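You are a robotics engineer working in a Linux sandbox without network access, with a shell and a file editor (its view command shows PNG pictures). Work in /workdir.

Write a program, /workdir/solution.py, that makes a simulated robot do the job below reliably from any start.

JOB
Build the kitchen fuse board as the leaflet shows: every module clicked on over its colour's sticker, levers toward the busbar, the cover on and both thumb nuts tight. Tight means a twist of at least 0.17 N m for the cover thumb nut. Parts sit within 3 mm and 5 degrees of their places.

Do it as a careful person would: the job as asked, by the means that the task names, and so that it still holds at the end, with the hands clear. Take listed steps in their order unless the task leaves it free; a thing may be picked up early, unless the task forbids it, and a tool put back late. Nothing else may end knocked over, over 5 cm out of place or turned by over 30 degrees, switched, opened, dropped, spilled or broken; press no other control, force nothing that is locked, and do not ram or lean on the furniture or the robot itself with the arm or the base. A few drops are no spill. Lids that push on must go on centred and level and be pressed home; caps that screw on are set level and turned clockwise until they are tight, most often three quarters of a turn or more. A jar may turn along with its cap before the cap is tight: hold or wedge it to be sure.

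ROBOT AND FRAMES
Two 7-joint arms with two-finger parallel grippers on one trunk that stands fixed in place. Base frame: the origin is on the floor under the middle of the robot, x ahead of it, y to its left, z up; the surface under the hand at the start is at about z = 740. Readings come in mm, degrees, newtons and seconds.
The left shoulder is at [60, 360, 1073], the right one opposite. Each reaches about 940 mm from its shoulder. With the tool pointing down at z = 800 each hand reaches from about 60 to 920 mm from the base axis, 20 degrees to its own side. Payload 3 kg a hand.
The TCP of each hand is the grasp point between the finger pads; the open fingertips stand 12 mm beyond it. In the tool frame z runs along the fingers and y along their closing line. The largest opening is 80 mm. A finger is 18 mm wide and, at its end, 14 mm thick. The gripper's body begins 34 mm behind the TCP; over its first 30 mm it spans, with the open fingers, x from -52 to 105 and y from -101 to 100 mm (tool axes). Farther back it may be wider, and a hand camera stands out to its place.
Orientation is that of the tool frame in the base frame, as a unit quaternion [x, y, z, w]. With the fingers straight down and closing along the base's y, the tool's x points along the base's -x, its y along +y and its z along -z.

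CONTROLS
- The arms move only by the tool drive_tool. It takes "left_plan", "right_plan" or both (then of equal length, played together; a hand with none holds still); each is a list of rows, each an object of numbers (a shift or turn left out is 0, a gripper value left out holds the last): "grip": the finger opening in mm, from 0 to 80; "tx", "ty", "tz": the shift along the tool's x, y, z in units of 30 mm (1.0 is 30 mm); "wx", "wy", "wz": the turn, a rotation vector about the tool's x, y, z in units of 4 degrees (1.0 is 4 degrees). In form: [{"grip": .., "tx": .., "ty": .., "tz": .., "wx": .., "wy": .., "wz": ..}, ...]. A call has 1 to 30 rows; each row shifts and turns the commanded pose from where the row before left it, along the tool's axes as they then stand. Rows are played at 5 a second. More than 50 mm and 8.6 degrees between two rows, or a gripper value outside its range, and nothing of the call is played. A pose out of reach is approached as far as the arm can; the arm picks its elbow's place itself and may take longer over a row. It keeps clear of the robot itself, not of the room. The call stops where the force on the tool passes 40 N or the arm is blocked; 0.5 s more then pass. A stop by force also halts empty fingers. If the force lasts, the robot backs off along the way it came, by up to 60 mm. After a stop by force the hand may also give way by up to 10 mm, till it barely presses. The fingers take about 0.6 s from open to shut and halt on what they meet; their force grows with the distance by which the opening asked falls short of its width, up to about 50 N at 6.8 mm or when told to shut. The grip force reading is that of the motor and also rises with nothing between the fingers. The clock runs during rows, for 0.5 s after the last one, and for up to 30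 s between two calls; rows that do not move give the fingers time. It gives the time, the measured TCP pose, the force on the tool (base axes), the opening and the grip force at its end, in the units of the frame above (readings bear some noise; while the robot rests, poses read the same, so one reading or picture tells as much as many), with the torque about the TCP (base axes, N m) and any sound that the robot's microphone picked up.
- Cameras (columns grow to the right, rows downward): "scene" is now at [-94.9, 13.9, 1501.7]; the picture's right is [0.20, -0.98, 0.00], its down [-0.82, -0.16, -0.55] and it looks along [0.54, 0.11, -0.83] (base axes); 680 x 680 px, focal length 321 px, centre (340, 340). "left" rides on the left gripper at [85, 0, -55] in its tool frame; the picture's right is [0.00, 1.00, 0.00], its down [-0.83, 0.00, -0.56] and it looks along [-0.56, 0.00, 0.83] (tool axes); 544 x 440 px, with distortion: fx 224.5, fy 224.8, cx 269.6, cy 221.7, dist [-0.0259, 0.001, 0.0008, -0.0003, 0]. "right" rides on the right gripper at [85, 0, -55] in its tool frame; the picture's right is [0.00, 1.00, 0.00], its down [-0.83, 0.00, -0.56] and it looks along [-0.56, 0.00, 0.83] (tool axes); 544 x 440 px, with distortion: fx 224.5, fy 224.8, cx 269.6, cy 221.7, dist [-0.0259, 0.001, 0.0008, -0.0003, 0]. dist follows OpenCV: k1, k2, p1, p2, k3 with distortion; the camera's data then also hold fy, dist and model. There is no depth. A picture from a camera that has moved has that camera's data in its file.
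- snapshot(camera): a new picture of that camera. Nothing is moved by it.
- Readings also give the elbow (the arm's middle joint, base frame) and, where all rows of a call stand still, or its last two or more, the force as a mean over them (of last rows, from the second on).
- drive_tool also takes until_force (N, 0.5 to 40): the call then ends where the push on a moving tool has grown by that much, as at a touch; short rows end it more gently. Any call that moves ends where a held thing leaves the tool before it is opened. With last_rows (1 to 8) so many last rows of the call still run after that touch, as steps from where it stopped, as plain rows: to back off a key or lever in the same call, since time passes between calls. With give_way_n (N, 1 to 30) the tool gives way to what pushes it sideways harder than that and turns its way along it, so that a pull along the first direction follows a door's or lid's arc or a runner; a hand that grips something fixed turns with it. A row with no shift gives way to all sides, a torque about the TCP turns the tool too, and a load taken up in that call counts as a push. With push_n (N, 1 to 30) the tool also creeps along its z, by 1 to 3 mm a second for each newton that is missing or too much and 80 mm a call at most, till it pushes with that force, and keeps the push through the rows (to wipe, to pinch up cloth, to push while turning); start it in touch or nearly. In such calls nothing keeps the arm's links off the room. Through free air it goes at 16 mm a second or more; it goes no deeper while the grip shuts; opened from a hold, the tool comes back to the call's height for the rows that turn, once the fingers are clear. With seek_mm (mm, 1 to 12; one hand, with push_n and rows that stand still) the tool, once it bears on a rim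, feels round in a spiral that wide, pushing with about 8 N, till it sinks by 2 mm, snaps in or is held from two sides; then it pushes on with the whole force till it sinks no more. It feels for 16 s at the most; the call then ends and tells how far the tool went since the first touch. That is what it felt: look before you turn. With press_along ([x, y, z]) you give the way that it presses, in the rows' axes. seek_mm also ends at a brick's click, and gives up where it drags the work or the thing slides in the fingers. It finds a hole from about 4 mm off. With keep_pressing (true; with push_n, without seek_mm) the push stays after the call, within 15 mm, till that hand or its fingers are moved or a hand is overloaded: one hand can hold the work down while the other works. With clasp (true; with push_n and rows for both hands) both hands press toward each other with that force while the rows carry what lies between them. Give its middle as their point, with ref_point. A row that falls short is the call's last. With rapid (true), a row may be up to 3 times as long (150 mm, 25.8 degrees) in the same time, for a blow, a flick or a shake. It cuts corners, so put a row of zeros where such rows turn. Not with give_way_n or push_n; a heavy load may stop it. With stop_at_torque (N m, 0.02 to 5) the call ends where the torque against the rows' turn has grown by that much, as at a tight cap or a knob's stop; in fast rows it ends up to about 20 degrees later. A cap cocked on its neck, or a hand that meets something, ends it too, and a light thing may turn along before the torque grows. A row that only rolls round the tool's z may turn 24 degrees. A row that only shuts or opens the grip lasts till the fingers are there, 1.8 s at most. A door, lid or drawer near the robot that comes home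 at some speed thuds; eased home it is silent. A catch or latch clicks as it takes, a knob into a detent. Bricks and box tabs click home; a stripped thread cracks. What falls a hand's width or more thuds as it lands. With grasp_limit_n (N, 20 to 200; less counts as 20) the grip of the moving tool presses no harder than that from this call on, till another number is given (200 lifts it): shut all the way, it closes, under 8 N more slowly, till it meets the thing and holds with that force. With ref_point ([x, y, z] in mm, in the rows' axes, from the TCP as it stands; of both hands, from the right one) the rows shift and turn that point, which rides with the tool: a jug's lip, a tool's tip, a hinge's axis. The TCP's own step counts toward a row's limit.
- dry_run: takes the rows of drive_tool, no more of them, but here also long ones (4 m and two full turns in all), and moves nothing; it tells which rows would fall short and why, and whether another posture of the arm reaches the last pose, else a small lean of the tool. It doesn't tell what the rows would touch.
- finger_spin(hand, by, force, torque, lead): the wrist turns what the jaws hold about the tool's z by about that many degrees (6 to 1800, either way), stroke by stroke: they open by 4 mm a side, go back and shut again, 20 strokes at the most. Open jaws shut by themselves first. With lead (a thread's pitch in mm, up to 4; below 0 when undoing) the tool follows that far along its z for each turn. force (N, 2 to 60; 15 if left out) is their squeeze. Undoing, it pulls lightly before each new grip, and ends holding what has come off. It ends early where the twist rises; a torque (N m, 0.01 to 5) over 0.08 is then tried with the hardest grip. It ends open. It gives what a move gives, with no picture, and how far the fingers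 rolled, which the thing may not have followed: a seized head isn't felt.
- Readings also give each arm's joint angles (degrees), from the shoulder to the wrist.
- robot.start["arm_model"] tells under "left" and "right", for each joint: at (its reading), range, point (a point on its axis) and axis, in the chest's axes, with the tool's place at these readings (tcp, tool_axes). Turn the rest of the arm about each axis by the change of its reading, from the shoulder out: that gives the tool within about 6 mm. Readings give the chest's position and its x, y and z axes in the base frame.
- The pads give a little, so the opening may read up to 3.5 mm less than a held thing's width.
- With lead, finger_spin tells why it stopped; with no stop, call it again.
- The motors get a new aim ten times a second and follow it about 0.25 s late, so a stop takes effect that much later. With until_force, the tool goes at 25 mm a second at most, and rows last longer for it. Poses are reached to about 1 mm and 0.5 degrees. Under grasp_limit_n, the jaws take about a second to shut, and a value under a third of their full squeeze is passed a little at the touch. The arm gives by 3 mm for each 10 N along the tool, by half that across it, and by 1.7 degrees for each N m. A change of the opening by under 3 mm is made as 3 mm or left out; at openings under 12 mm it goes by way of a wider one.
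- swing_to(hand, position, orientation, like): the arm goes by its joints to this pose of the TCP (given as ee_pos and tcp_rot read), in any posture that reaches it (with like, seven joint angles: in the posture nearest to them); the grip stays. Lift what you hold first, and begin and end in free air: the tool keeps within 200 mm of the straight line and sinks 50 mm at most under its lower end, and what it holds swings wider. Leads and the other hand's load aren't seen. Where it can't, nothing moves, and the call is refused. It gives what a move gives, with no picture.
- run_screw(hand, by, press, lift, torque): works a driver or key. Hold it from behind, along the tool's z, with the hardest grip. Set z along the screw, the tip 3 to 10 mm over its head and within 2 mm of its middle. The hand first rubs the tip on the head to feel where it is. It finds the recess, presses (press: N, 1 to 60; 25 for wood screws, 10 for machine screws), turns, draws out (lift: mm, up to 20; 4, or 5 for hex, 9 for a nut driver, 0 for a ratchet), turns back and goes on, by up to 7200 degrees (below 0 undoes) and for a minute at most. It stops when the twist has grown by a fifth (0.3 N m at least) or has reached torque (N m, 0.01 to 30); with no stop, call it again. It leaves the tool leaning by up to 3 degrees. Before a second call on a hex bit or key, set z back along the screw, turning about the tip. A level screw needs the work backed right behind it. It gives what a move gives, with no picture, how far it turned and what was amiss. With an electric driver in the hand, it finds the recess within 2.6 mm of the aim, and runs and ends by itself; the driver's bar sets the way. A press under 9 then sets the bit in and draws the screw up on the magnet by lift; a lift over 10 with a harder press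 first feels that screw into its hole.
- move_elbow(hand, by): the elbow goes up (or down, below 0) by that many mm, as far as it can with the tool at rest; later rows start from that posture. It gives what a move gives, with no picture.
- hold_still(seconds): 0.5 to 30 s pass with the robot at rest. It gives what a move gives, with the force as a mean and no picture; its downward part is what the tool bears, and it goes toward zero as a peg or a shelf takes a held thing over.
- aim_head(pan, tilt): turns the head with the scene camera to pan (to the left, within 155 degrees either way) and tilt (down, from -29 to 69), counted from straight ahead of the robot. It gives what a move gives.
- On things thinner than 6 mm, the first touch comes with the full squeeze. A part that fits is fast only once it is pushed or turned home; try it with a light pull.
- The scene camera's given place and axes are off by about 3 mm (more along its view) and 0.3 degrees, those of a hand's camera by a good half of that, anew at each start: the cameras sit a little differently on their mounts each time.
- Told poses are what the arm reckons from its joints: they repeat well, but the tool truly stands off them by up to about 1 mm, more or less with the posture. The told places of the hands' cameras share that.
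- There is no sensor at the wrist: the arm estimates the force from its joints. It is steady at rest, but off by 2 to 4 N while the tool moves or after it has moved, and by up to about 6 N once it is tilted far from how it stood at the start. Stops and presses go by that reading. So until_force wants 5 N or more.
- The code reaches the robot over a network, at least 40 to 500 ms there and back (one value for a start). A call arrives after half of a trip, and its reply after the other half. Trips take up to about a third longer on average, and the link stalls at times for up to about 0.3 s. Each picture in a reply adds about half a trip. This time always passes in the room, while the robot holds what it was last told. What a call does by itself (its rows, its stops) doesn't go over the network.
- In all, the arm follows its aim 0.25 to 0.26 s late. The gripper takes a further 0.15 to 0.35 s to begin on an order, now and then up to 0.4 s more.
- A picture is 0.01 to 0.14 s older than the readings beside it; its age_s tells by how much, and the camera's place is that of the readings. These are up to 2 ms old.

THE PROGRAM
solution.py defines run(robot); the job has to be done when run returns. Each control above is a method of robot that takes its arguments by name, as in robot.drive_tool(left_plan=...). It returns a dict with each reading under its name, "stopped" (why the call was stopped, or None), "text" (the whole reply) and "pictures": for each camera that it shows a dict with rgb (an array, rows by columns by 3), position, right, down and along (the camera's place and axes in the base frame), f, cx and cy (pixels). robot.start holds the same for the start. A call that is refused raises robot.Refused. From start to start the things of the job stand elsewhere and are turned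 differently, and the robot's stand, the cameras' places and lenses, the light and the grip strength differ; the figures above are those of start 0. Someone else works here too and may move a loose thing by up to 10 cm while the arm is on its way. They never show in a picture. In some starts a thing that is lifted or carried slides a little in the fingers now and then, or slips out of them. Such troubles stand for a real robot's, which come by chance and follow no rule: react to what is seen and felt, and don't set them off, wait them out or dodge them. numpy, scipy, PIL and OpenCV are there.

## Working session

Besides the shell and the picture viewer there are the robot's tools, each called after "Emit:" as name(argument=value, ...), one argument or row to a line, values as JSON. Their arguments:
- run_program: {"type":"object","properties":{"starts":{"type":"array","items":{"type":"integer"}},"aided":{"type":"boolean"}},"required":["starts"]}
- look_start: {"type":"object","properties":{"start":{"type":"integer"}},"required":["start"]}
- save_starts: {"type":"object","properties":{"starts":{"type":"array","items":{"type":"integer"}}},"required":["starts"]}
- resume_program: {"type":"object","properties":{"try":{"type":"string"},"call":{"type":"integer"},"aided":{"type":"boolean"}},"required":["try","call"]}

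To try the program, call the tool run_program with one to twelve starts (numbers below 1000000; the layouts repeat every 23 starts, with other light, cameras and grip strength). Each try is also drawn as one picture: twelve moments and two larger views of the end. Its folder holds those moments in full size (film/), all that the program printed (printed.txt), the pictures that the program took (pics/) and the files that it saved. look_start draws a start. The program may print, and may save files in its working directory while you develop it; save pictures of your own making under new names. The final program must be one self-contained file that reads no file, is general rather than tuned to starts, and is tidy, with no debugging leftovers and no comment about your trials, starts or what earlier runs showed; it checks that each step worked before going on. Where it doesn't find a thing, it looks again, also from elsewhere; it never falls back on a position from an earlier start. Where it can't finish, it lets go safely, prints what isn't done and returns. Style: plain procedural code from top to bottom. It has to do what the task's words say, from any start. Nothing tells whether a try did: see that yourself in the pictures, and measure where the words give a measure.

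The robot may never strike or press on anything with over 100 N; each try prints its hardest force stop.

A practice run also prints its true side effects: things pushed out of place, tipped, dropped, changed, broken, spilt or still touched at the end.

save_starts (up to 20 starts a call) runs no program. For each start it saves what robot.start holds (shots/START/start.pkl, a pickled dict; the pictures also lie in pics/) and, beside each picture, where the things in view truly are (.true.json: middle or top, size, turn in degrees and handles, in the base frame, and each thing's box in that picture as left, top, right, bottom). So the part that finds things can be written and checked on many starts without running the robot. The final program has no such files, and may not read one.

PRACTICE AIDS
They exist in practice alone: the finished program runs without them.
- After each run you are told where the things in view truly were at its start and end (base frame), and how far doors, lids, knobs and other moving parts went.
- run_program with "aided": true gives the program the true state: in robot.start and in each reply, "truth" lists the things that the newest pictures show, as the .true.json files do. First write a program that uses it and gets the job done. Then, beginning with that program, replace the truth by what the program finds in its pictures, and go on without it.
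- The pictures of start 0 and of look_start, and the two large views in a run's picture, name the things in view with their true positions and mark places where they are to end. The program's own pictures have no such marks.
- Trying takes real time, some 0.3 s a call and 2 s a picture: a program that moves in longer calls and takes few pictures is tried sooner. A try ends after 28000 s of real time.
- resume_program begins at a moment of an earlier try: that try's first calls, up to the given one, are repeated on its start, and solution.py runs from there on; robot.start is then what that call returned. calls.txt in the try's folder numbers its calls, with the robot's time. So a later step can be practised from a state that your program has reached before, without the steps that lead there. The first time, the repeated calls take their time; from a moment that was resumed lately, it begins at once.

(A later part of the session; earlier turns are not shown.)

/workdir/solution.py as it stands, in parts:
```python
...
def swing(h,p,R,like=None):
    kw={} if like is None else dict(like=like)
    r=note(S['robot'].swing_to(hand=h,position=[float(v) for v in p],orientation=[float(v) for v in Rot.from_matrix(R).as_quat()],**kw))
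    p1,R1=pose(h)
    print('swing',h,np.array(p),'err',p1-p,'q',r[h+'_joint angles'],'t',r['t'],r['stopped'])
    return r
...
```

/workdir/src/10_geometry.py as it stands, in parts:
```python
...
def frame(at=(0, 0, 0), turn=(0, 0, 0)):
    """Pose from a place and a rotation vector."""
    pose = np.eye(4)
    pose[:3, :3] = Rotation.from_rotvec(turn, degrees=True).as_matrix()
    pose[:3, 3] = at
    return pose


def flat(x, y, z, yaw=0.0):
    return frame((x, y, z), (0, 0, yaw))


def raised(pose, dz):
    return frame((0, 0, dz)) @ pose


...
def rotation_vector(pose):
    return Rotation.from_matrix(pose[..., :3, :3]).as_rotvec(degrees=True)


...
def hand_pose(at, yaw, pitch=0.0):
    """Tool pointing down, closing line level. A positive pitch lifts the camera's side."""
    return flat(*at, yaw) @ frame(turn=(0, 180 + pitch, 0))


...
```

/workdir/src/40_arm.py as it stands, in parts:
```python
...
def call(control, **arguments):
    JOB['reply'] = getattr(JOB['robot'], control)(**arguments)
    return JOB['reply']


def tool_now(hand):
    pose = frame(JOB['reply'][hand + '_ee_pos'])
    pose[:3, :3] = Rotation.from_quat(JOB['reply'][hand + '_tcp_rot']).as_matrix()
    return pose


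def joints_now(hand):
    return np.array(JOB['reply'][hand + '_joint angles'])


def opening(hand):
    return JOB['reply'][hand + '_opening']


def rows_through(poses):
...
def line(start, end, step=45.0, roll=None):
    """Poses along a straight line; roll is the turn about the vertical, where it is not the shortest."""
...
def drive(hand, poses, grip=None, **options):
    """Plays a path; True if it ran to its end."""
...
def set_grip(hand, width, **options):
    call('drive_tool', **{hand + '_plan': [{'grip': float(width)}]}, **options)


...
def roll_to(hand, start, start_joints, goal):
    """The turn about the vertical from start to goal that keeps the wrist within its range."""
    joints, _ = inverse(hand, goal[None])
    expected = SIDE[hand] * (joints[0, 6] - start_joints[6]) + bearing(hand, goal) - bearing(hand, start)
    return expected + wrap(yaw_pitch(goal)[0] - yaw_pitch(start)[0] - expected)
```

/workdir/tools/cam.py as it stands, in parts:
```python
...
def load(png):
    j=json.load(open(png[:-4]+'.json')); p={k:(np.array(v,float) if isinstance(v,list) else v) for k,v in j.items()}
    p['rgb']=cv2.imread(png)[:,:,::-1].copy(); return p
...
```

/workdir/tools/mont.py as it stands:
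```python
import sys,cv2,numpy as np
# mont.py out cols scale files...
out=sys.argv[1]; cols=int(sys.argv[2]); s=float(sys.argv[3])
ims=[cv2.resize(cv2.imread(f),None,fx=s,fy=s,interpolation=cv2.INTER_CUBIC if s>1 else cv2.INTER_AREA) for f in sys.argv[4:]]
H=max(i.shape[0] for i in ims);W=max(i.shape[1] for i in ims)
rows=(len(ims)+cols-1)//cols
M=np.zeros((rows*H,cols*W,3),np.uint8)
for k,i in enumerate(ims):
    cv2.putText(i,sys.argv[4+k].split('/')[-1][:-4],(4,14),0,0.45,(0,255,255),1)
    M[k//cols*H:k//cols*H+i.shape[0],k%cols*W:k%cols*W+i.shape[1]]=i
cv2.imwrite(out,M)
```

View /workdir/view/a.png

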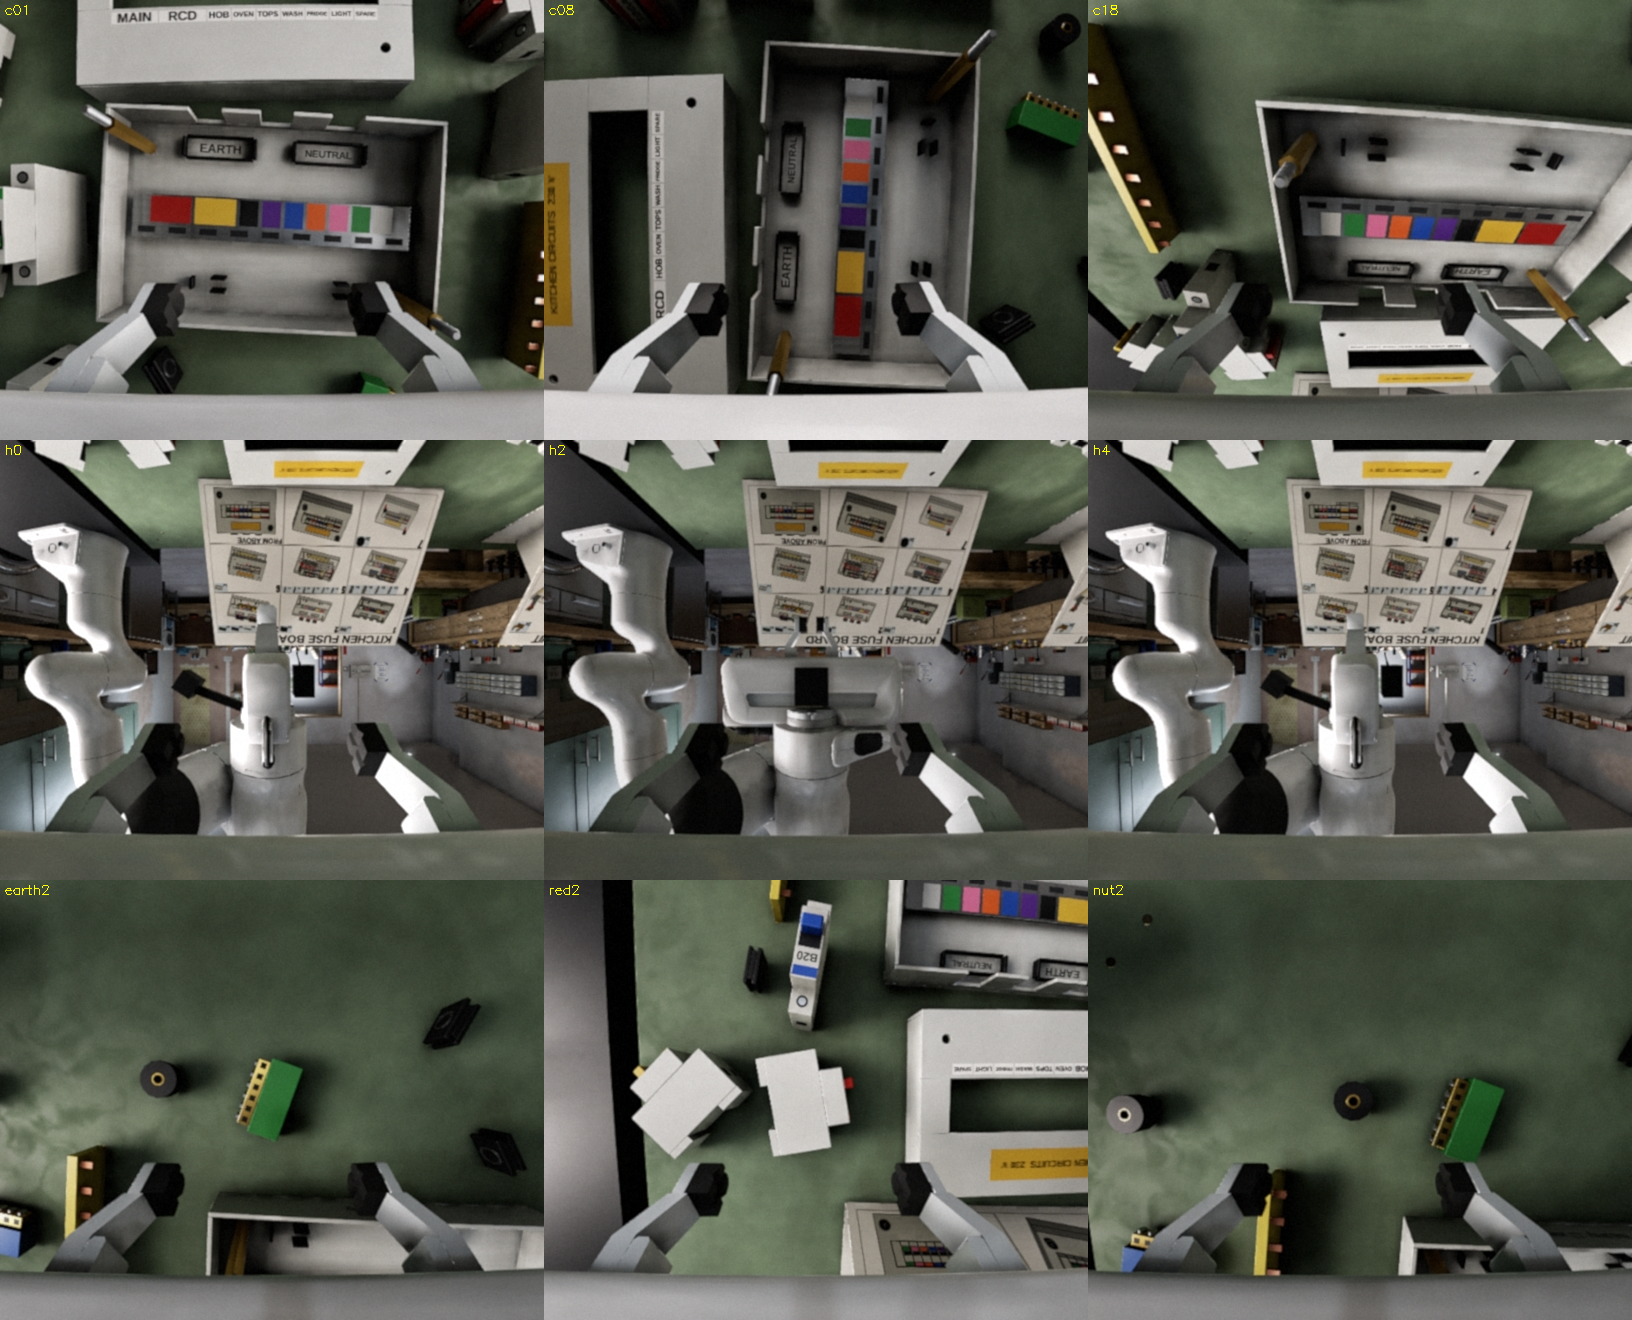

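```bash
cd /workdir && python - <<'E'
import pickle
d=pickle.load(open('shots/0/start.pkl','rb'))
import json
print(json.dumps(d['arm_model']))
print([k for k in d])
print(d['text'][:1500])
E
cat > exp/dev.py <<'E'

import json
np.set_printoptions(precision=1, suppress=True, linewidth=200)
E
python - <<'E'
import pickle,json
d=pickle.load(open('/workdir/shots/0/start.pkl','rb'))
open('/workdir/exp/dev.py','a').write('ARMS=json.loads(%r)\n'%json.dumps(d['arm_model']))
E
cat >> exp/dev.py <<'E'
def dbegin(robot):
    JOB.update(robot=robot, reply=robot.start, arms=robot.start.get('arm_model',ARMS))
    c=frame(robot.start['chest position']); c[:3,:3]=np.array(robot.start['chest axes']).T; JOB['chest']=c
def rep(tag,h='left'):
    r=JOB['reply']; ex=[l[:130] for l in r['text'].split('\n') if l and not any(l.startswith(k) for k in('left_','right_','chest','head','t:','left joints','right joints','stops so far'))]
    print('##',tag,'t',r['t'],r[h+'_ee_pos'],'F',r[h+'_contact_force'],'op',r[h+'_opening'],ex)
def keep(name,c='left'):
    pic=JOB['robot'].snapshot(camera=c)['pictures'][c]
    cv2.imwrite(name+'.png',pic['rgb'][:,:,::-1])
    json.dump({k:(v.tolist() if hasattr(v,'tolist') else v) for k,v in pic.items() if k!='rgb'},open(name+'.json','w'))
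    return pic
def go(goal,h='left',step=45,grip=None,**kw):
    now=tool_now(h); return drive(h,line(now,goal,step,roll_to(h,now,joints_now(h),goal)),grip,**kw)
def fine(goal,h='left'):
    for i in range(3):
        go(goal,h)
        if np.linalg.norm(tool_now(h)[:3,3]-goal[:3,3])<.25: break
    print('fine',i,tool_now(h)[:3,3]-goal[:3,3],rotation_vector(np.linalg.inv(goal)@tool_now(h)))
def up(z=870,h='left'):
    p=tool_now(h); p[2,3]=z; go(p,h)
def press(f,n=5,h='left',**kw):
    call('drive_tool',**{h+'_plan':[{}]*n},push_n=f,**kw); rep('push %d'%f,h)
T=740.2
CASE=flat(550.93,127.0,T,176.72)
E
cat > exp/e5.py <<'E'
def take(part,grasp,width,name):
    g=part@grasp; up(); p=g.copy(); p[2,3]=870; go(p,grip=width); go(raised(g,20)); fine(g); keep(name+'a')
    set_grip('left',0); rep('shut'); up(); keep(name+'b')
def bring(seat,grasp,above,name):
    g=CASE@seat@grasp; p=g.copy(); p[2,3]=870; go(p); go(raised(g,above+10)); fine(raised(g,above)); keep(name+'c')
    go(raised(g,-4),step=3,until_force=8); rep('down; goal z %.1f'%g[2,3]); keep(name+'d')
def run(robot):
    dbegin(robot)
    swing('right',hand_pose((250,-450,1150),0))
    G=hand_pose((0,0,25),180)
    take(flat(596.8,338.7,T,62.65),G,25,'g')
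    bring(flat(0,78.5,7),G,26,'g')
    for f in (10,20,30): press(f)
    set_grip('left',18); rep('open'); up(); keep('ge')
    G=hand_pose((0,0,28),180)
    take(flat(333.1,180.55,T,-96.4),G,35,'b')
    bring(flat(9.3,-53,3),G,18,'b')
    for f in (10,20,30): press(f)
    go(raised(tool_now('left'),6),step=1,until_force=6); rep('pull')
    set_grip('left',16); rep('open'); up(); keep('be')
    G=hand_pose((0,0,62),180)
    take(flat(353.42,51.58,T,168.85),G,62,'m')
    bring(flat(18,0,6),G,28,'m')
    for f in (10,15,20,25,30): press(f)
    go(raised(tool_now('left'),6),step=1,until_force=6); rep('pull')
    set_grip('left',55); rep('open'); up(900); keep('me')
E
cat > build.sh <<'E'
#!/bin/bash
cd /workdir; cat src/*.py > solution.py; for f in "$@"; do cat exp/$f.py >> solution.py; done; python -m py_compile solution.py
E
chmod +x build.sh; ./build.sh dev e5
```

```text
{"left": {"at": [4.27, -29.44, 4.08, 151.14, 2.36, 58.45, 6.6], "range": [[-164.0, 164.0], [-99.0, 99.0], [-164.0, 164.0], [6.0, 174.0], [-164.0, 164.0], [-33.0, 179.0], [-209.0, 119.0]], "point": [[60.0, 360.0, 0.0], [60.0, 360.0, 0.0], [-94.9, 371.6, 275.2], [-23.9, 360.4, 315.6], [343.2, 314.6, 183.7], [343.2, 314.6, 183.7], [430.3, 304.6, 76.4]], "axis": [[0.0, 0.0, -1.0], [0.0744, 0.9972, 0.0], [0.4902, -0.0366, -0.8708], [0.136, 0.9901, 0.035], [-0.8448, 0.0974, 0.5261], [0.1146, 0.9934, 0.0], [0.0033, -0.0004, 1.0]], "slides": [false, false, false, false, false, false, false], "tcp": [430.0, 304.6, -23.6], "tool_axes": [[-1.0, -0.0003, 0.0033], [-0.0003, 1.0, 0.0004], [-0.0033, 0.0004, -1.0]]}, "right": {"at": [19.9, 2.87, 4.69, 119.92, -0.37, 57.15, 24.85], "range": [[-164.0, 164.0], [-99.0, 99.0], [-164.0, 164.0], [6.0, 174.0], [-164.0, 164.0], [-33.0, 179.0], [-209.0, 119.0]], "point": [[60.0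, -360.0, 0.0], [60.0, -360.0, 0.0], [74.9, -354.6, 315.6], [149.8, -320.3, 311.5], [483.8, -166.8, 172.9], [483.8, -166.8, 172.9], [563.8, -130.0, 66.0]], "axis": [[0.0, 0.0, 1.0], [-0.3404, 0.9403, 0.0], [0.0471, 0.0171, 0.9987], [-0.4161, 0.9093, 0.0041], [0.7636, 0.3519, -0.5414], [-0.4193, 0.9079, -0.0013], [0.0016, -0.0007, -1.0]], "slides": [false, false, false, false, false, false, false], "tcp": [564.0, -130.1, -34.0], "tool_axes": [[-1.0, 0.0011, -0.0016], [0.0011, 1.0, -0.0007], [0.0016, -0.0007, -1.0]]}}
['stopped', 'text', 't', 'left_ee_pos', 'left_tcp_rot', 'left_contact_force', 'left_wrist_torque', 'left_opening', 'left_grasp_force', 'left_joint angles', 'left_elbow', 'right_ee_pos', 'right_tcp_rot', 'right_contact_force', 'right_wrist_torque', 'right_opening', 'right_grasp_force', 'right_joint angles', 'right_elbow', 'chest position', 'chest axes', 'head pan, tilt', 'pictures', 'arm_model']
t: 0.0
left_ee_pos: [430.1, 304.5, 1049.4]
left_tcp_rot: [0.0, 1.0, 0.0, -0.002]
left_contact_force: [0.0, 0.0, 0.0]
left_wrist_torque: [0.0, 0.0, 0.0]
left_opening: 80.0
left_grasp_force: 0.0
left_joint angles: [4.3, -29.4, 4.1, 151.1, 2.4, 58.4, 6.6]
left_elbow: [-24.0, 359.8, 1389.0]
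right_ee_pos: [563.8, -130.1, 1039.0]
right_tcp_rot: [0.001, 1.0, 0.0, 0.001]
right_contact_force: [0.0, 0.0, 0.0]
right_wrist_torque: [0.0, 0.0, 0.0]
right_opening: 80.0
right_grasp_force: 0.1
right_joint angles: [19.9, 2.9, 4.7, 119.9, -0.4, 57.2, 24.9]
right_elbow: [150.1, -319.9, 1384.0]
chest position: [-0.1, -0.1, 1072.8]
chest axes: [[1.0, -0.0002, 0.0], [0.0002, 1.0, 0.0], [0.0, 0.0, 1.0]]
head pan, tilt: [11.4, 56.5]
```

Emit:
run_program(
  starts=[0],
)

```text
start 0: the program ran to its end; ended at 88 s after 77 calls; force stops 1, the hardest at 40 N; side effects: none; picture: runs/007_start0/film.png
truly, at the start (base frame, mm): fuse board case middle [552.0, 125.0, 776.0], turned 177.0 degrees; cable entry grommet middle [640.0, 247.0, 751.0], turned 120.0 degrees; cable entry grommet middle [599.0, 337.0, 751.0], turned 61.0 degrees; cable entry grommet middle [307.0, 60.0, 751.0], turned 79.0 degrees; yellow busbar middle [338.0, 178.0, 753.0], turned -97.0 degrees; fuse board cover middle [571.0, -58.0, 754.0], turned -180.0 degrees; red isolator middle [354.0, -53.0, 758.0], turned -171.0 degrees; yellow safety trip middle [245.0, -46.0, 758.0], turned -46.0 degrees; black hob breaker middle [794.0, -4.0, 777.0], turned 169.0 degrees; purple oven breaker middle [788.0, 150.0, 777.0], turned 166.0 degrees; blue worktop breaker middle [355.0, 51.0, 777.0], turned 169.0 degrees; orange washer breaker middle [731.0, 272.0, 777.0], turned 168.0 degrees; pink fridge breaker middle [851.0, -17.0, 777.0], turned 161.0 degrees; green lighting breaker middle [715.0, 126.0, 777.0], turned -180.0 degrees; blanking module middle [874.0, 372.0, 749.0], turned 116.0 degrees; rail end stop middle [849.0, 270.0, 759.0], turned -165.0 degrees
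truly, at the end (base frame, mm): fuse board case middle [552.0, 125.0, 776.0], turned 177.0 degrees; cable entry grommet middle [640.0, 247.0, 751.0], turned 120.0 degrees; cable entry grommet middle [589.0, 246.0, 751.0], turned 62.0 degrees; cable entry grommet middle [307.0, 60.0, 751.0], turned 79.0 degrees; yellow busbar middle [510.0, 145.0, 751.0], turned 176.0 degrees; fuse board cover middle [571.0, -58.0, 754.0], turned -180.0 degrees; red isolator middle [354.0, -53.0, 758.0], turned -171.0 degrees; yellow safety trip middle [245.0, -46.0, 758.0], turned -46.0 degrees; black hob breaker middle [794.0, -4.0, 777.0], turned 169.0 degrees; purple oven breaker middle [788.0, 150.0, 777.0], turned 166.0 degrees; blue worktop breaker middle [534.0, 116.0, 791.0], turned 177.0 degrees; orange washer breaker middle [731.0, 272.0, 777.0], turned 168.0 degrees; pink fridge breaker middle [851.0, -17.0, 777.0], turned 161.0 degrees; green lighting breaker middle [715.0, 126.0, 777.0], turned -180.0 degrees; blanking module middle [874.0, 372.0, 749.0], turned 116.0 degrees; rail end stop middle [849.0, 270.0, 759.0], turned -165.0 degrees
fine 2 [-0.4 -0.3  0. ] [ 0.1 -0.1 -0.3]
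## shut t 12.6 [596.4, 338.3, 765.3] F [-1.4, 0.5, -0.1] op 0.0 []
fine 2 [ 0.1 -0.6 -0.2] [ 0.1 -0.2  0. ]
## down; goal z 772.2 t 23.9 [546.7, 48.8, 768.6] F [-0.8, 0.8, -0.2] op 0.0 []
## push 10 t 25.6 [547.4, 49.6, 761.5] F [-2.8, 3.6, 10.9] op 0.0 []
## push 20 t 27.2 [547.4, 49.6, 761.5] F [-6.2, 5.8, 20.1] op 0.0 []
## push 30 t 28.8 [547.4, 49.6, 761.5] F [-9.6, 8.1, 29.3] op 0.0 []
## open t 30.7 [547.3, 49.7, 761.5] F [-0.5, 0.5, -0.3] op 18.0 []
fine 2 [ 0.   0.2 -0.4] [ 0.2 -0.4 -0.1]
## shut t 40.6 [333.3, 180.5, 767.6] F [-0.9, 1.1, 4.0] op 14.5 []
fine 2 [-0.6 -0.6 -0.3] [ 0.1 -0.1 -0.2]
## down; goal z 771.2 t 50.9 [545.2, 178.8, 774.5] F [0.1, -2.4, -2.0] op 14.5 ["stopped in row 8 (left hand): the force on the tool changed by as much as was asked; the commanded pose now lies on the row's line"]
## push 10 t 52.7 [545.1, 178.7, 774.1] F [-3.4, -2.9, 7.9] op 14.5 []
## push 20 t 54.3 [545.9, 177.4, 770.8] F [-4.8, -4.0, 16.5] op 14.5 []
## push 30 t 55.9 [546.0, 177.0, 770.4] F [-9.4, -3.9, 28.8] op 14.5 []
## pull t 56.8 [545.9, 177.0, 770.4] F [0.0, -0.7, -1.1] op 14.5 ['stopped in row 2 (left hand): the force on the tool passed its limit at 40 N (the readings are from after the stop); the commanded']
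## open t 58.4 [546.0, 177.2, 770.6] F [-0.2, 0.5, -0.9] op 15.8 []
fine 2 [-0.7 -0.1 -0.3] [-0.3  0.1 -0. ]
## shut t 67.8 [352.6, 51.1, 801.8] F [-0.9, 0.1, -0.2] op 44.5 []
fine 2 [-0.9  0.4 -0.5] [ 0.3 -0.1 -0.3]
## down; goal z 808.2 t 76.2 [533.1, 127.7, 821.6] F [-0.8, 1.1, 0.3] op 44.5 ["stopped in row 7 (left hand): the force on the tool changed by as much as was asked; the commanded pose now lies on the row's line"]
## push 10 t 77.9 [533.3, 127.4, 821.6] F [-2.9, 1.8, 9.1] op 44.5 []
## push 15 t 79.5 [533.8, 126.9, 821.5] F [-4.1, 2.1, 13.6] op 44.5 []
## push 20 t 81.1 [534.1, 126.8, 821.5] F [-3.7, 1.9, 19.1] op 44.5 []
## push 25 t 82.7 [534.6, 126.7, 821.5] F [-6.0, 2.2, 24.6] op 44.5 []
## push 30 t 84.3 [535.1, 126.3, 821.4] F [-4.9, 1.8, 29.3] op 44.5 []
## pull t 85.3 [534.8, 127.1, 821.3] F [-0.2, -0.3, 2.0] op 44.5 ["stopped in row 2 (left hand): the force on the tool changed by as much as was asked; the commanded pose now lies on the row's line"]
## open t 86.5 [533.0, 128.0, 821.4] F [-0.5, 0.2, 0.2] op 55.5 []
```

```bash
cd /workdir && R=runs/007_start0; python tools/mont.py view/a.png 4 0.9 $R/ga.png $R/ba.png $R/bb.png $R/bc.png $R/bd.png $R/be.png $R/ma.png $R/mb.png $R/mc.png $R/md.png $R/me.png
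```

```text
(no output)
```

View /workdir/view/a.png

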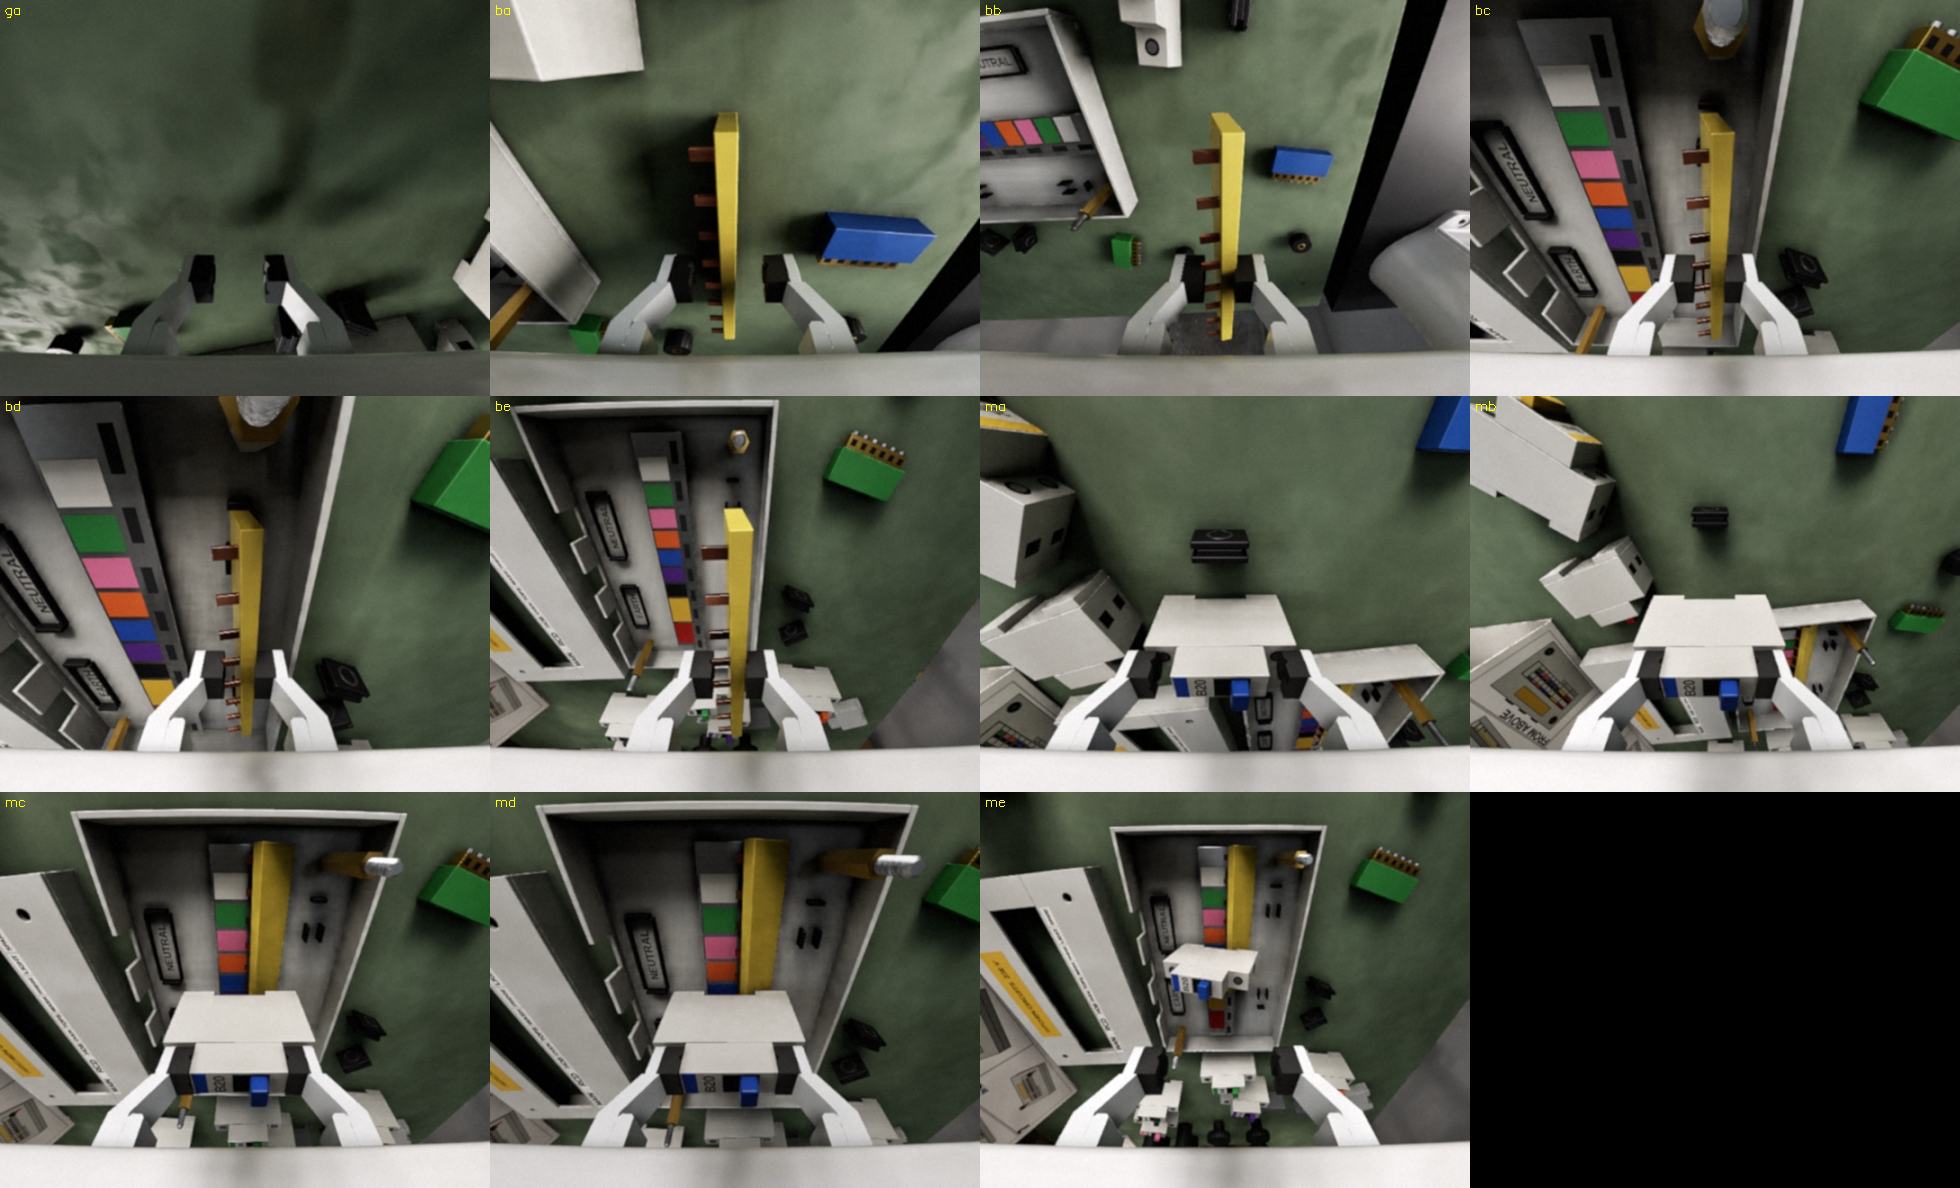

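```bash
cd /workdir && sed -n 1,22p runs/007_start0/calls.txt | cut -c1-260; cat runs/007_start0/ba.json; ls runs/007_start0; python - <<'E'
import pickle,numpy as np
from scipy.spatial.transform import Rotation as R
for s in (0,5,9):
    d=pickle.load(open(f'shots/{s}/start.pkl','rb'))
    for h in('left','right'):
        p=d['pictures'][h]; Rt=R.from_quat(d[h+'_tcp_rot']).as_matrix()
        print(s,h,(Rt.T@(np.array(p['position'])-d[h+'_ee_pos'])).round(2),(np.array([p['right'],p['down'],p['along']])@Rt).round(4).tolist(),{k:v for k,v in p.items() if k not in('rgb','position','right','down','along')})
E
```

```text
1 2.8 s swing_to
2 4.2 s drive_tool
3 7.8 s drive_tool
4 8.8 s drive_tool
5 9.6 s drive_tool
6 10.4 s drive_tool
7 11.2 s drive_tool
8 11.3 s snapshot
9 12.6 s drive_tool
10 13.8 s drive_tool
11 13.8 s snapshot
12 17.6 s drive_tool
13 18.7 s drive_tool
14 19.5 s drive_tool
15 20.3 s drive_tool
16 21.1 s drive_tool
17 21.2 s snapshot
18 23.9 s drive_tool
19 23.9 s snapshot
20 25.6 s drive_tool
21 27.2 s drive_tool
22 28.8 s drive_tool
{"position": [323.3, 96.3, 822.5], "right": [-0.9942, 0.1077, -0.004], "down": [0.0864, 0.8187, 0.5676], "along": [0.0644, 0.564, -0.8233], "f": 224.5, "cx": 269.6, "cy": 221.7, "fy": 224.8, "dist": [-0.0259, 0.001, 0.0008, -0.0003, 0.0], "model": "radial", "age_s": 0.033}ba.json
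ba.png
bb.json
bb.png
bc.json
bc.png
bd.json
bd.png
be.json
be.png
calls.txt
film
film.png
ga.json
ga.png
gb.json
gb.png
gc.json
gc.png
gd.json
gd.png
ge.json
ge.png
ma.json
ma.png
mb.json
mb.png
mc.json
mc.png
md.json
md.png
me.json
me.png
pics
printed.txt
solution.py
0 left [ 85.52   0.5  -55.36] [[0.001, 1.0, -0.0007], [-0.8263, 0.0005, -0.5633], [-0.5633, 0.0011, 0.8263]] {'f': 224.5, 'cx': 269.6, 'cy': 221.7, 'fy': 224.8, 'dist': array([-0.0259,  0.001 ,  0.0008, -0.0003,  0.    ]), 'model': 'radial', 'age_s': 0.034}
0 right [ 84.69   0.13 -55.47] [[0.0017, 1.0, 0.0003], [-0.8266, 0.0017, -0.5626], [-0.5626, 0.0007, 0.8266]] {'f': 224.5, 'cx': 269.6, 'cy': 221.7, 'fy': 224.8, 'dist': array([-0.0259,  0.001 ,  0.0008, -0.0003,  0.    ]), 'model': 'radial', 'age_s': 0.018}
5 left [ 85.4  -0.9 -55.6] [[0.0006, 1.0, -0.0009], [-0.8279, 0.0, -0.5609], [-0.5609, 0.001, 0.8279]] {'f': 224.5, 'cx': 269.6, 'cy': 221.7, 'fy': 224.8, 'dist': array([-0.0259,  0.001 ,  0.0008, -0.0003,  0.    ]), 'model': 'radial', 'age_s': 0.024}
5 right [ 85.39   0.1  -55.67] [[0.0001, 1.0, -0.0019], [-0.8284, -0.001, -0.56], [-0.56, 0.0017, 0.8284]] {'f': 224.5, 'cx': 269.6, 'cy': 221.7, 'fy': 224.8, 'dist': array([-0.0259,  0.001 ,  0.0008, -0.0003,  0.    ]), 'model': 'radial', 'age_s': 0.034}
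9 left [ 85.8  -0.6 -55.3] [[-0.0005, 1.0, -0.0008], [-0.8271, -0.001, -0.5619], [-0.5619, 0.0004, 0.8271]] {'f': 224.5, 'cx': 269.6, 'cy': 221.7, 'fy': 224.8, 'dist': array([-0.0259,  0.001 ,  0.0008, -0.0003,  0.    ]), 'model': 'radial', 'age_s': 0.026}
9 right [ 85.7    0.43 -55.4 ] [[-0.0003, 1.0, -0.0011], [-0.827, -0.0009, -0.5623], [-0.5623, 0.0007, 0.827]] {'f': 224.5, 'cx': 269.6, 'cy': 221.7, 'fy': 224.8, 'dist': array([-0.0259,  0.001 ,  0.0008, -0.0003,  0.    ]), 'model': 'radial', 'age_s': 0.034}
```

```bash
cd /workdir && cat > exp/e6.py <<'E'
def run(robot):
    np.set_printoptions(precision=2)
    dbegin(robot)
    swing('right',hand_pose((250,-450,1150),0))
    goal=hand_pose((500,250,880),0)
    def err(tag): print(tag,tool_now('left')[:3,3]-goal[:3,3],rotation_vector(np.linalg.inv(goal)@tool_now('left')),JOB['reply']['left_contact_force'])
    go(goal); err('go')
    call('hold_still',seconds=1); err('hold')
    call('drive_tool',left_plan=[{}]); err('zero')
    call('drive_tool',left_plan=[{}]*4); err('zero4')
    for k in range(4): call('drive_tool',left_plan=[{'ty':.3/30}]); err('y+.3')
    for k in range(4): call('drive_tool',left_plan=[{'ty':-.3/30}]); err('y-.3')
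    for k in range(2): call('drive_tool',left_plan=[{'tx':-1/30}]); err('x+1')
    for k in range(2): call('drive_tool',left_plan=[{'tx':1/30}]); err('x-1')
    for k in range(4): go(goal); err('again')
    for k in range(3): call('drive_tool',left_plan=[{'tz':10/30}]); err('z-10')
    for k in range(2): call('drive_tool',left_plan=[{'tz':-5/30}]*3); err('z+15')
    for yaw,pitch in ((0,0),(90,30),(170,10)):
        go(hand_pose((500,250,900),yaw,pitch)); r=call('snapshot',camera='left'); p=r['pictures']['left']; t=tool_now('left')
        print(t[:3,:3].T@(np.array(p['position'])-t[:3,3]),(np.array([p['right'],p['down'],p['along']])@t[:3,:3]).round(4).tolist(),r['left_tcp_rot'])
    print(r['text']); print(list(r))
    for yaw,pitch,P in ((0,-30,(400,400)),(0,-40,(400,400)),(0,-50,(400,400)),(90,50,(330,370)),(90,60,(330,370)),(90,66,(330,370)),(90,72,(330,370))):
        up(860); go(hand_pose((*P,860),yaw,pitch),grip=54); go(hand_pose((*P,800),yaw,pitch))
        go(hand_pose((*P,745),yaw,pitch),step=3,until_force=6); rep('touch %d'%pitch); print(joints_now('left'),JOB['reply']['left_wrist_torque']); keep('t%d'%pitch)
    up(900)
E
./build.sh dev e6
```

```text
(no output)
```

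Emit:
run_program(
  starts=[0],
)

```text
start 0: the program crashed; ended at 27 s after 28 calls; force stops 0; side effects: none; picture: runs/008_start0/film.png
truly, at the start (base frame, mm): fuse board case middle [552.0, 125.0, 776.0], turned 177.0 degrees; cable entry grommet middle [640.0, 247.0, 751.0], turned 120.0 degrees; cable entry grommet middle [599.0, 337.0, 751.0], turned 61.0 degrees; cable entry grommet middle [307.0, 60.0, 751.0], turned 79.0 degrees; yellow busbar middle [338.0, 178.0, 753.0], turned -97.0 degrees; fuse board cover middle [571.0, -58.0, 754.0], turned -180.0 degrees; red isolator middle [354.0, -53.0, 758.0], turned -171.0 degrees; yellow safety trip middle [245.0, -46.0, 758.0], turned -46.0 degrees; black hob breaker middle [794.0, -4.0, 777.0], turned 169.0 degrees; purple oven breaker middle [788.0, 150.0, 777.0], turned 166.0 degrees; blue worktop breaker middle [355.0, 51.0, 777.0], turned 169.0 degrees; orange washer breaker middle [731.0, 272.0, 777.0], turned 168.0 degrees; pink fridge breaker middle [851.0, -17.0, 777.0], turned 161.0 degrees; green lighting breaker middle [715.0, 126.0, 777.0], turned -180.0 degrees; blanking module middle [874.0, 372.0, 749.0], turned 116.0 degrees; rail end stop middle [849.0, 270.0, 759.0], turned -165.0 degrees
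truly, at the end (base frame, mm): fuse board case middle [552.0, 125.0, 776.0], turned 177.0 degrees; cable entry grommet middle [640.0, 247.0, 751.0], turned 120.0 degrees; cable entry grommet middle [599.0, 337.0, 751.0], turned 61.0 degrees; cable entry grommet middle [307.0, 60.0, 751.0], turned 79.0 degrees; yellow busbar middle [338.0, 178.0, 753.0], turned -97.0 degrees; fuse board cover middle [571.0, -58.0, 754.0], turned -180.0 degrees; red isolator middle [354.0, -53.0, 758.0], turned -171.0 degrees; yellow safety trip middle [245.0, -46.0, 758.0], turned -46.0 degrees; black hob breaker middle [794.0, -4.0, 777.0], turned 169.0 degrees; purple oven breaker middle [788.0, 150.0, 777.0], turned 166.0 degrees; blue worktop breaker middle [355.0, 51.0, 777.0], turned 169.0 degrees; orange washer breaker middle [731.0, 272.0, 777.0], turned 168.0 degrees; pink fridge breaker middle [851.0, -17.0, 777.0], turned 161.0 degrees; green lighting breaker middle [715.0, 126.0, 777.0], turned -180.0 degrees; blanking module middle [874.0, 372.0, 749.0], turned 116.0 degrees; rail end stop middle [849.0, 270.0, 759.0], turned -165.0 degrees
go [-0.9  0.   0. ] [-0.11  0.34  0.  ] [-0.8, 1.1, -0.8]
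hold [-0.8  0.3 -0.1] [0.   0.23 0.  ] [-0.5, 1.6, -1.2]
zero [-0.8  0.3 -0.2] [0.   0.23 0.  ] [-0.5, 1.6, -1.2]
zero4 [-0.8  0.3 -0.1] [0.   0.23 0.  ] [-0.5, 1.6, -1.2]
y+.3 [ 0.4  0.5 -0.4] [0.   0.23 0.  ] [-0.4, 1.3, -1.0]
y+.3 [ 0.3  0.5 -0.5] [0.   0.23 0.  ] [-0.4, 1.4, -1.0]
y+.3 [ 0.2  1.8 -0.2] [0.   0.23 0.  ] [-0.2, 1.1, -1.1]
y+.3 [ 0.2  1.7 -0.1] [0.   0.23 0.  ] [-0.2, 1.1, -1.1]
y-.3 [ 0.2  1.7 -0.1] [0.   0.23 0.  ] [-0.2, 1.1, -1.1]
y-.3 [ 0.1  1.8 -0.1] [0.   0.23 0.  ] [-0.1, 1.1, -1.1]
y-.3 [ 0.4  0.4 -0.1] [0.   0.23 0.  ] [-0.2, 0.9, -0.9]
y-.3 [ 0.3  0.4 -0.1] [0.   0.23 0.  ] [-0.2, 0.8, -0.9]
x+1 [ 0.3  0.4 -0.1] [0.   0.23 0.  ] [-0.1, 0.8, -0.9]
x+1 [1.7 0.7 0. ] [0.   0.23 0.  ] [-0.1, 0.7, -0.6]
x-1 [ 0.8  0.4 -0.1] [0.   0.23 0.  ] [-0.1, 0.8, -0.7]
x-1 [-0.1  0.2 -0.1] [0.   0.23 0.  ] [-0.1, 0.4, -0.7]
again [-0.2  0.1 -0.1] [-0.11 -0.34  0.  ] [-0.5, 0.4, -0.5]
again [-0.1  0.1  0.1] [0.   0.23 0.  ] [-0.4, 0.5, -1.0]
again [-0.1  0.1  0. ] [-0.11 -0.34  0.  ] [-0.5, 0.4, -1.1]
again [0.  0.1 0.2] [0.   0.23 0.  ] [-0.3, 0.6, -1.3]
z-10 [  0.2  -0.5 -10.1] [0.   0.23 0.  ] [-0.5, 0.0, -0.7]
z-10 [  0.   -0.5 -19.5] [0.   0.23 0.  ] [-1.0, 0.2, -0.5]
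z-10 [  0.2  -0.5 -29.4] [0.   0.23 0.  ] [-1.4, 0.3, -0.2]
z+15 [  0.4  -0.4 -14.4] [0.   0.11 0.  ] [-0.9, 0.0, -0.9]
z+15 [ 0.1 -0.4  0.7] [0.   0.23 0.  ] [-0.5, 0.0, 0.1]
Traceback (most recent call last):
  File "solution.py", line 226, in run
    go(hand_pose((500,250,900),yaw,pitch)); r=call('snapshot',camera='left'); p=r['pictures']['left']; t=tool_now('left')
                                                                                                         ~~~~~~~~^^^^^^^^
  File "solution.py", line 107, in tool_now
    pose = frame(JOB['reply'][hand + '_ee_pos'])
                 ~~~~~~~~~~~~^^^^^^^^^^^^^^^^^^
KeyError: 'left_ee_pos'
```

```bash
cd /workdir && cat > exp/e6.py <<'E'
def run(robot):
    np.set_printoptions(precision=2)
    dbegin(robot)
    swing('right',hand_pose((250,-450,1150),0))
    for yaw,pitch in ((0,0),(90,30),(170,10),(-60,20)):
        go(hand_pose((500,250,900),yaw,pitch)); call('hold_still',seconds=1); r=robot.snapshot(camera='left'); p=r['pictures']['left']; t=tool_now('left')
        print(t[:3,:3].T@(np.array(p['position'])-t[:3,3]),(np.array([p['right'],p['down'],p['along']])@t[:3,:3]).round(4).tolist())
    print(r['text']); print(list(r))
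    for yaw,pitch,P in ((0,-30,(420,400)),(0,-40,(420,400)),(0,-50,(420,400)),(90,50,(330,370)),(90,60,(330,370)),(90,66,(330,370)),(90,72,(330,370))):
        up(860); go(hand_pose((*P,860),yaw,pitch),grip=54); go(hand_pose((*P,800),yaw,pitch))
        go(hand_pose((*P,745),yaw,pitch),step=3,until_force=6); rep('touch %d'%pitch); print(joints_now('left'),JOB['reply']['left_wrist_torque']); keep('t%d'%pitch)
    up(900)
E
./build.sh dev e6
```

```text
(no output)
```

Emit:
run_program(
  starts=[0],
)

```text
start 0: the program ran to its end; ended at 94 s after 52 calls; force stops 0; side effects: none; picture: runs/009_start0/film.png
truly, at the start (base frame, mm): fuse board case middle [552.0, 125.0, 776.0], turned 177.0 degrees; cable entry grommet middle [640.0, 247.0, 751.0], turned 120.0 degrees; cable entry grommet middle [599.0, 337.0, 751.0], turned 61.0 degrees; cable entry grommet middle [307.0, 60.0, 751.0], turned 79.0 degrees; yellow busbar middle [338.0, 178.0, 753.0], turned -97.0 degrees; fuse board cover middle [571.0, -58.0, 754.0], turned -180.0 degrees; red isolator middle [354.0, -53.0, 758.0], turned -171.0 degrees; yellow safety trip middle [245.0, -46.0, 758.0], turned -46.0 degrees; black hob breaker middle [794.0, -4.0, 777.0], turned 169.0 degrees; purple oven breaker middle [788.0, 150.0, 777.0], turned 166.0 degrees; blue worktop breaker middle [355.0, 51.0, 777.0], turned 169.0 degrees; orange washer breaker middle [731.0, 272.0, 777.0], turned 168.0 degrees; pink fridge breaker middle [851.0, -17.0, 777.0], turned 161.0 degrees; green lighting breaker middle [715.0, 126.0, 777.0], turned -180.0 degrees; blanking module middle [874.0, 372.0, 749.0], turned 116.0 degrees; rail end stop middle [849.0, 270.0, 759.0], turned -165.0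 degrees
truly, at the end (base frame, mm): fuse board case middle [552.0, 125.0, 776.0], turned 177.0 degrees; cable entry grommet middle [640.0, 247.0, 751.0], turned 120.0 degrees; cable entry grommet middle [599.0, 337.0, 751.0], turned 61.0 degrees; cable entry grommet middle [307.0, 60.0, 751.0], turned 79.0 degrees; yellow busbar middle [338.0, 178.0, 753.0], turned -97.0 degrees; fuse board cover middle [571.0, -58.0, 754.0], turned -180.0 degrees; red isolator middle [354.0, -53.0, 758.0], turned -171.0 degrees; yellow safety trip middle [245.0, -46.0, 758.0], turned -46.0 degrees; black hob breaker middle [794.0, -4.0, 777.0], turned 169.0 degrees; purple oven breaker middle [788.0, 150.0, 777.0], turned 166.0 degrees; blue worktop breaker middle [355.0, 51.0, 777.0], turned 169.0 degrees; orange washer breaker middle [731.0, 272.0, 777.0], turned 168.0 degrees; pink fridge breaker middle [851.0, -17.0, 777.0], turned 161.0 degrees; green lighting breaker middle [715.0, 126.0, 777.0], turned -180.0 degrees; blanking module middle [874.0, 372.0, 749.0], turned 116.0 degrees; rail end stop middle [849.0, 270.0, 759.0], turned -165.0 degrees
[ 85.52   0.5  -55.06] [[0.0007, 1.0, -0.0006], [-0.8261, 0.0003, -0.5635], [-0.5635, 0.001, 0.8261]]
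[ 84.89   0.39 -55.69] [[0.0013, 1.0, 0.0005], [-0.8277, 0.0012, -0.5613], [-0.5613, 0.0003, 0.8277]]
[ 84.24  -0.29 -55.71] [[0.0009, 1.0, 0.0012], [-0.8279, 0.0015, -0.5609], [-0.5608, -0.0004, 0.8279]]
[ 86.12  -0.56 -54.92] [[0.0012, 1.0, -0.0008], [-0.8264, 0.0006, -0.5631], [-0.5632, 0.0013, 0.8264]]
taken
['stopped', 'text', 'taken', 'pictures']
## touch -30 t 37.2 [419.3, 400.3, 755.0] F [-0.1, 0.3, 1.0] op 54.0 ["stopped in row 17 (left hand): the force on the tool changed by as much as was asked; the commanded pose now lies on the row's lin"]
[  19.    21.3  -20.1  150.8  163.7   21.8 -161.3] [-0.05, -0.11, -0.13]
## touch -40 t 46.6 [420.6, 399.7, 762.9] F [-0.7, 0.4, -1.0] op 54.0 ["stopped in row 15 (left hand): the force on the tool changed by as much as was asked; the commanded pose now lies on the row's lin"]
[  74.4   43.5  -57.8  159.5  161.2   44.  -125.1] [-0.02, -0.16, 0.03]
## touch -50 t 59.9 [419.4, 399.6, 856.8] F [-0.6, 1.7, 1.3] op 54.0 []
[114.8  78.7 -66.3 172.9 163.3  56.8 -80.4] [-0.11, 0.06, -0.16]
## touch 50 t 72.8 [350.6, 379.4, 758.3] F [-0.9, 0.7, 0.5] op 54.0 ["stopped in row 16 (left hand): the force on the tool changed by as much as was asked; the commanded pose now lies on the row's lin"]
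[ 61.1  52.7 -67.  153.6  88.2  83.8  -9.4] [0.01, 0.0, -0.04]
## touch 60 t 80.1 [330.0, 370.9, 762.4] F [-0.4, 1.1, 2.0] op 54.0 ["stopped in row 15 (left hand): the force on the tool changed by as much as was asked; the commanded pose now lies on the row's lin"]
[ 36.8  50.1 -56.4 150.5  83.3  98.7  -8.6] [-0.02, -0.14, -0.08]
## touch 66 t 86.7 [330.1, 371.6, 769.0] F [0.0, 0.4, 3.2] op 54.0 ["stopped in row 13 (left hand): the force on the tool changed by as much as was asked; the commanded pose now lies on the row's lin"]
[ 30.1  49.7 -53.3 147.8  79.1 102.3  -9.6] [0.26, -0.17, -0.13]
## touch 72 t 92.7 [329.4, 369.7, 775.4] F [0.0, 1.5, 1.6] op 54.0 ["stopped in row 10 (left hand): the force on the tool changed by as much as was asked; the commanded pose now lies on the row's lin"]
[ 24.5  50.1 -50.2 145.6  76.1 106.4 -11.1] [0.03, -0.06, -0.11]
```

```bash
cd /workdir && python - <<'E'
import pickle,numpy as np
from scipy.spatial.transform import Rotation as R
M=[];L=set()
for s in range(23):
    d=pickle.load(open(f'shots/{s}/start.pkl','rb'))
    for h in('left','right'):
        p=d['pictures'][h]; Rt=R.from_quat(d[h+'_tcp_rot']).as_matrix()
        M.append(np.r_[Rt.T@(np.array(p['position'])-d[h+'_ee_pos']),(np.array([p['right'],p['down'],p['along']])@Rt).ravel()]); L.add((p['f'],p['cx'],p['cy'],p['rgb'].shape))
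print(np.mean(M,0).round(4),np.std(M,0).round(4),L)
E
cat > exp/e7.py <<'E'
def both(goals):
    paths={h:line(tool_now(h),g,45,roll_to(h,tool_now(h),joints_now(h),g)) for h,g in goals.items()}
    rows={h:rows_through(p) for h,p in paths.items()}; n=max(map(len,rows.values()))+1
    for h in rows: rows[h]+=[{}]*(n-len(rows[h]))
    for i in range(0,n,30):
        r=call('drive_tool',**{h+'_plan':rows[h][i:i+30] for h in rows})
        if r['stopped'] or 'reach' in r['text']: rep('both')
def run(robot):
    dbegin(robot); import pickle; views=[]
    both({h:raised(tool_now(h),max(0,1060-tool_now(h)[2,3])) for h in SIDE})
    for x,yaw,y in ((330,0,300),(330,0,100),(500,0,100),(500,0,300),(620,180,300),(620,180,100),(800,180,100),(800,180,300)):
        both({'left':hand_pose((x,y,1050),yaw,34 if x>400 else 20),'right':hand_pose((x,y-400,1050),yaw,34 if x>400 else 20)})
        for h in SIDE:
            p=robot.snapshot(camera=h)['pictures'][h]; p['hand']=h; p['tcp']=JOB['reply'][h+'_ee_pos']; p['gap']=opening(h); views.append(p)
    pickle.dump(views,open('survey.pkl','wb'))
E
./build.sh dev e7
```

```text
[ 8.51577e+01  1.15300e-01 -5.53865e+01  0.00000e+00  1.00000e+00
  1.00000e-04 -8.27000e-01  1.00000e-04 -5.62200e-01 -5.62200e-01
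 -0.00000e+00  8.27000e-01] [0.3884 0.4847 0.1804 0.0008 0.     0.0008 0.0006 0.0007 0.0008 0.0008
 0.0008 0.0006] {(224.5, 269.6, 221.7, (440, 544, 3))}
```

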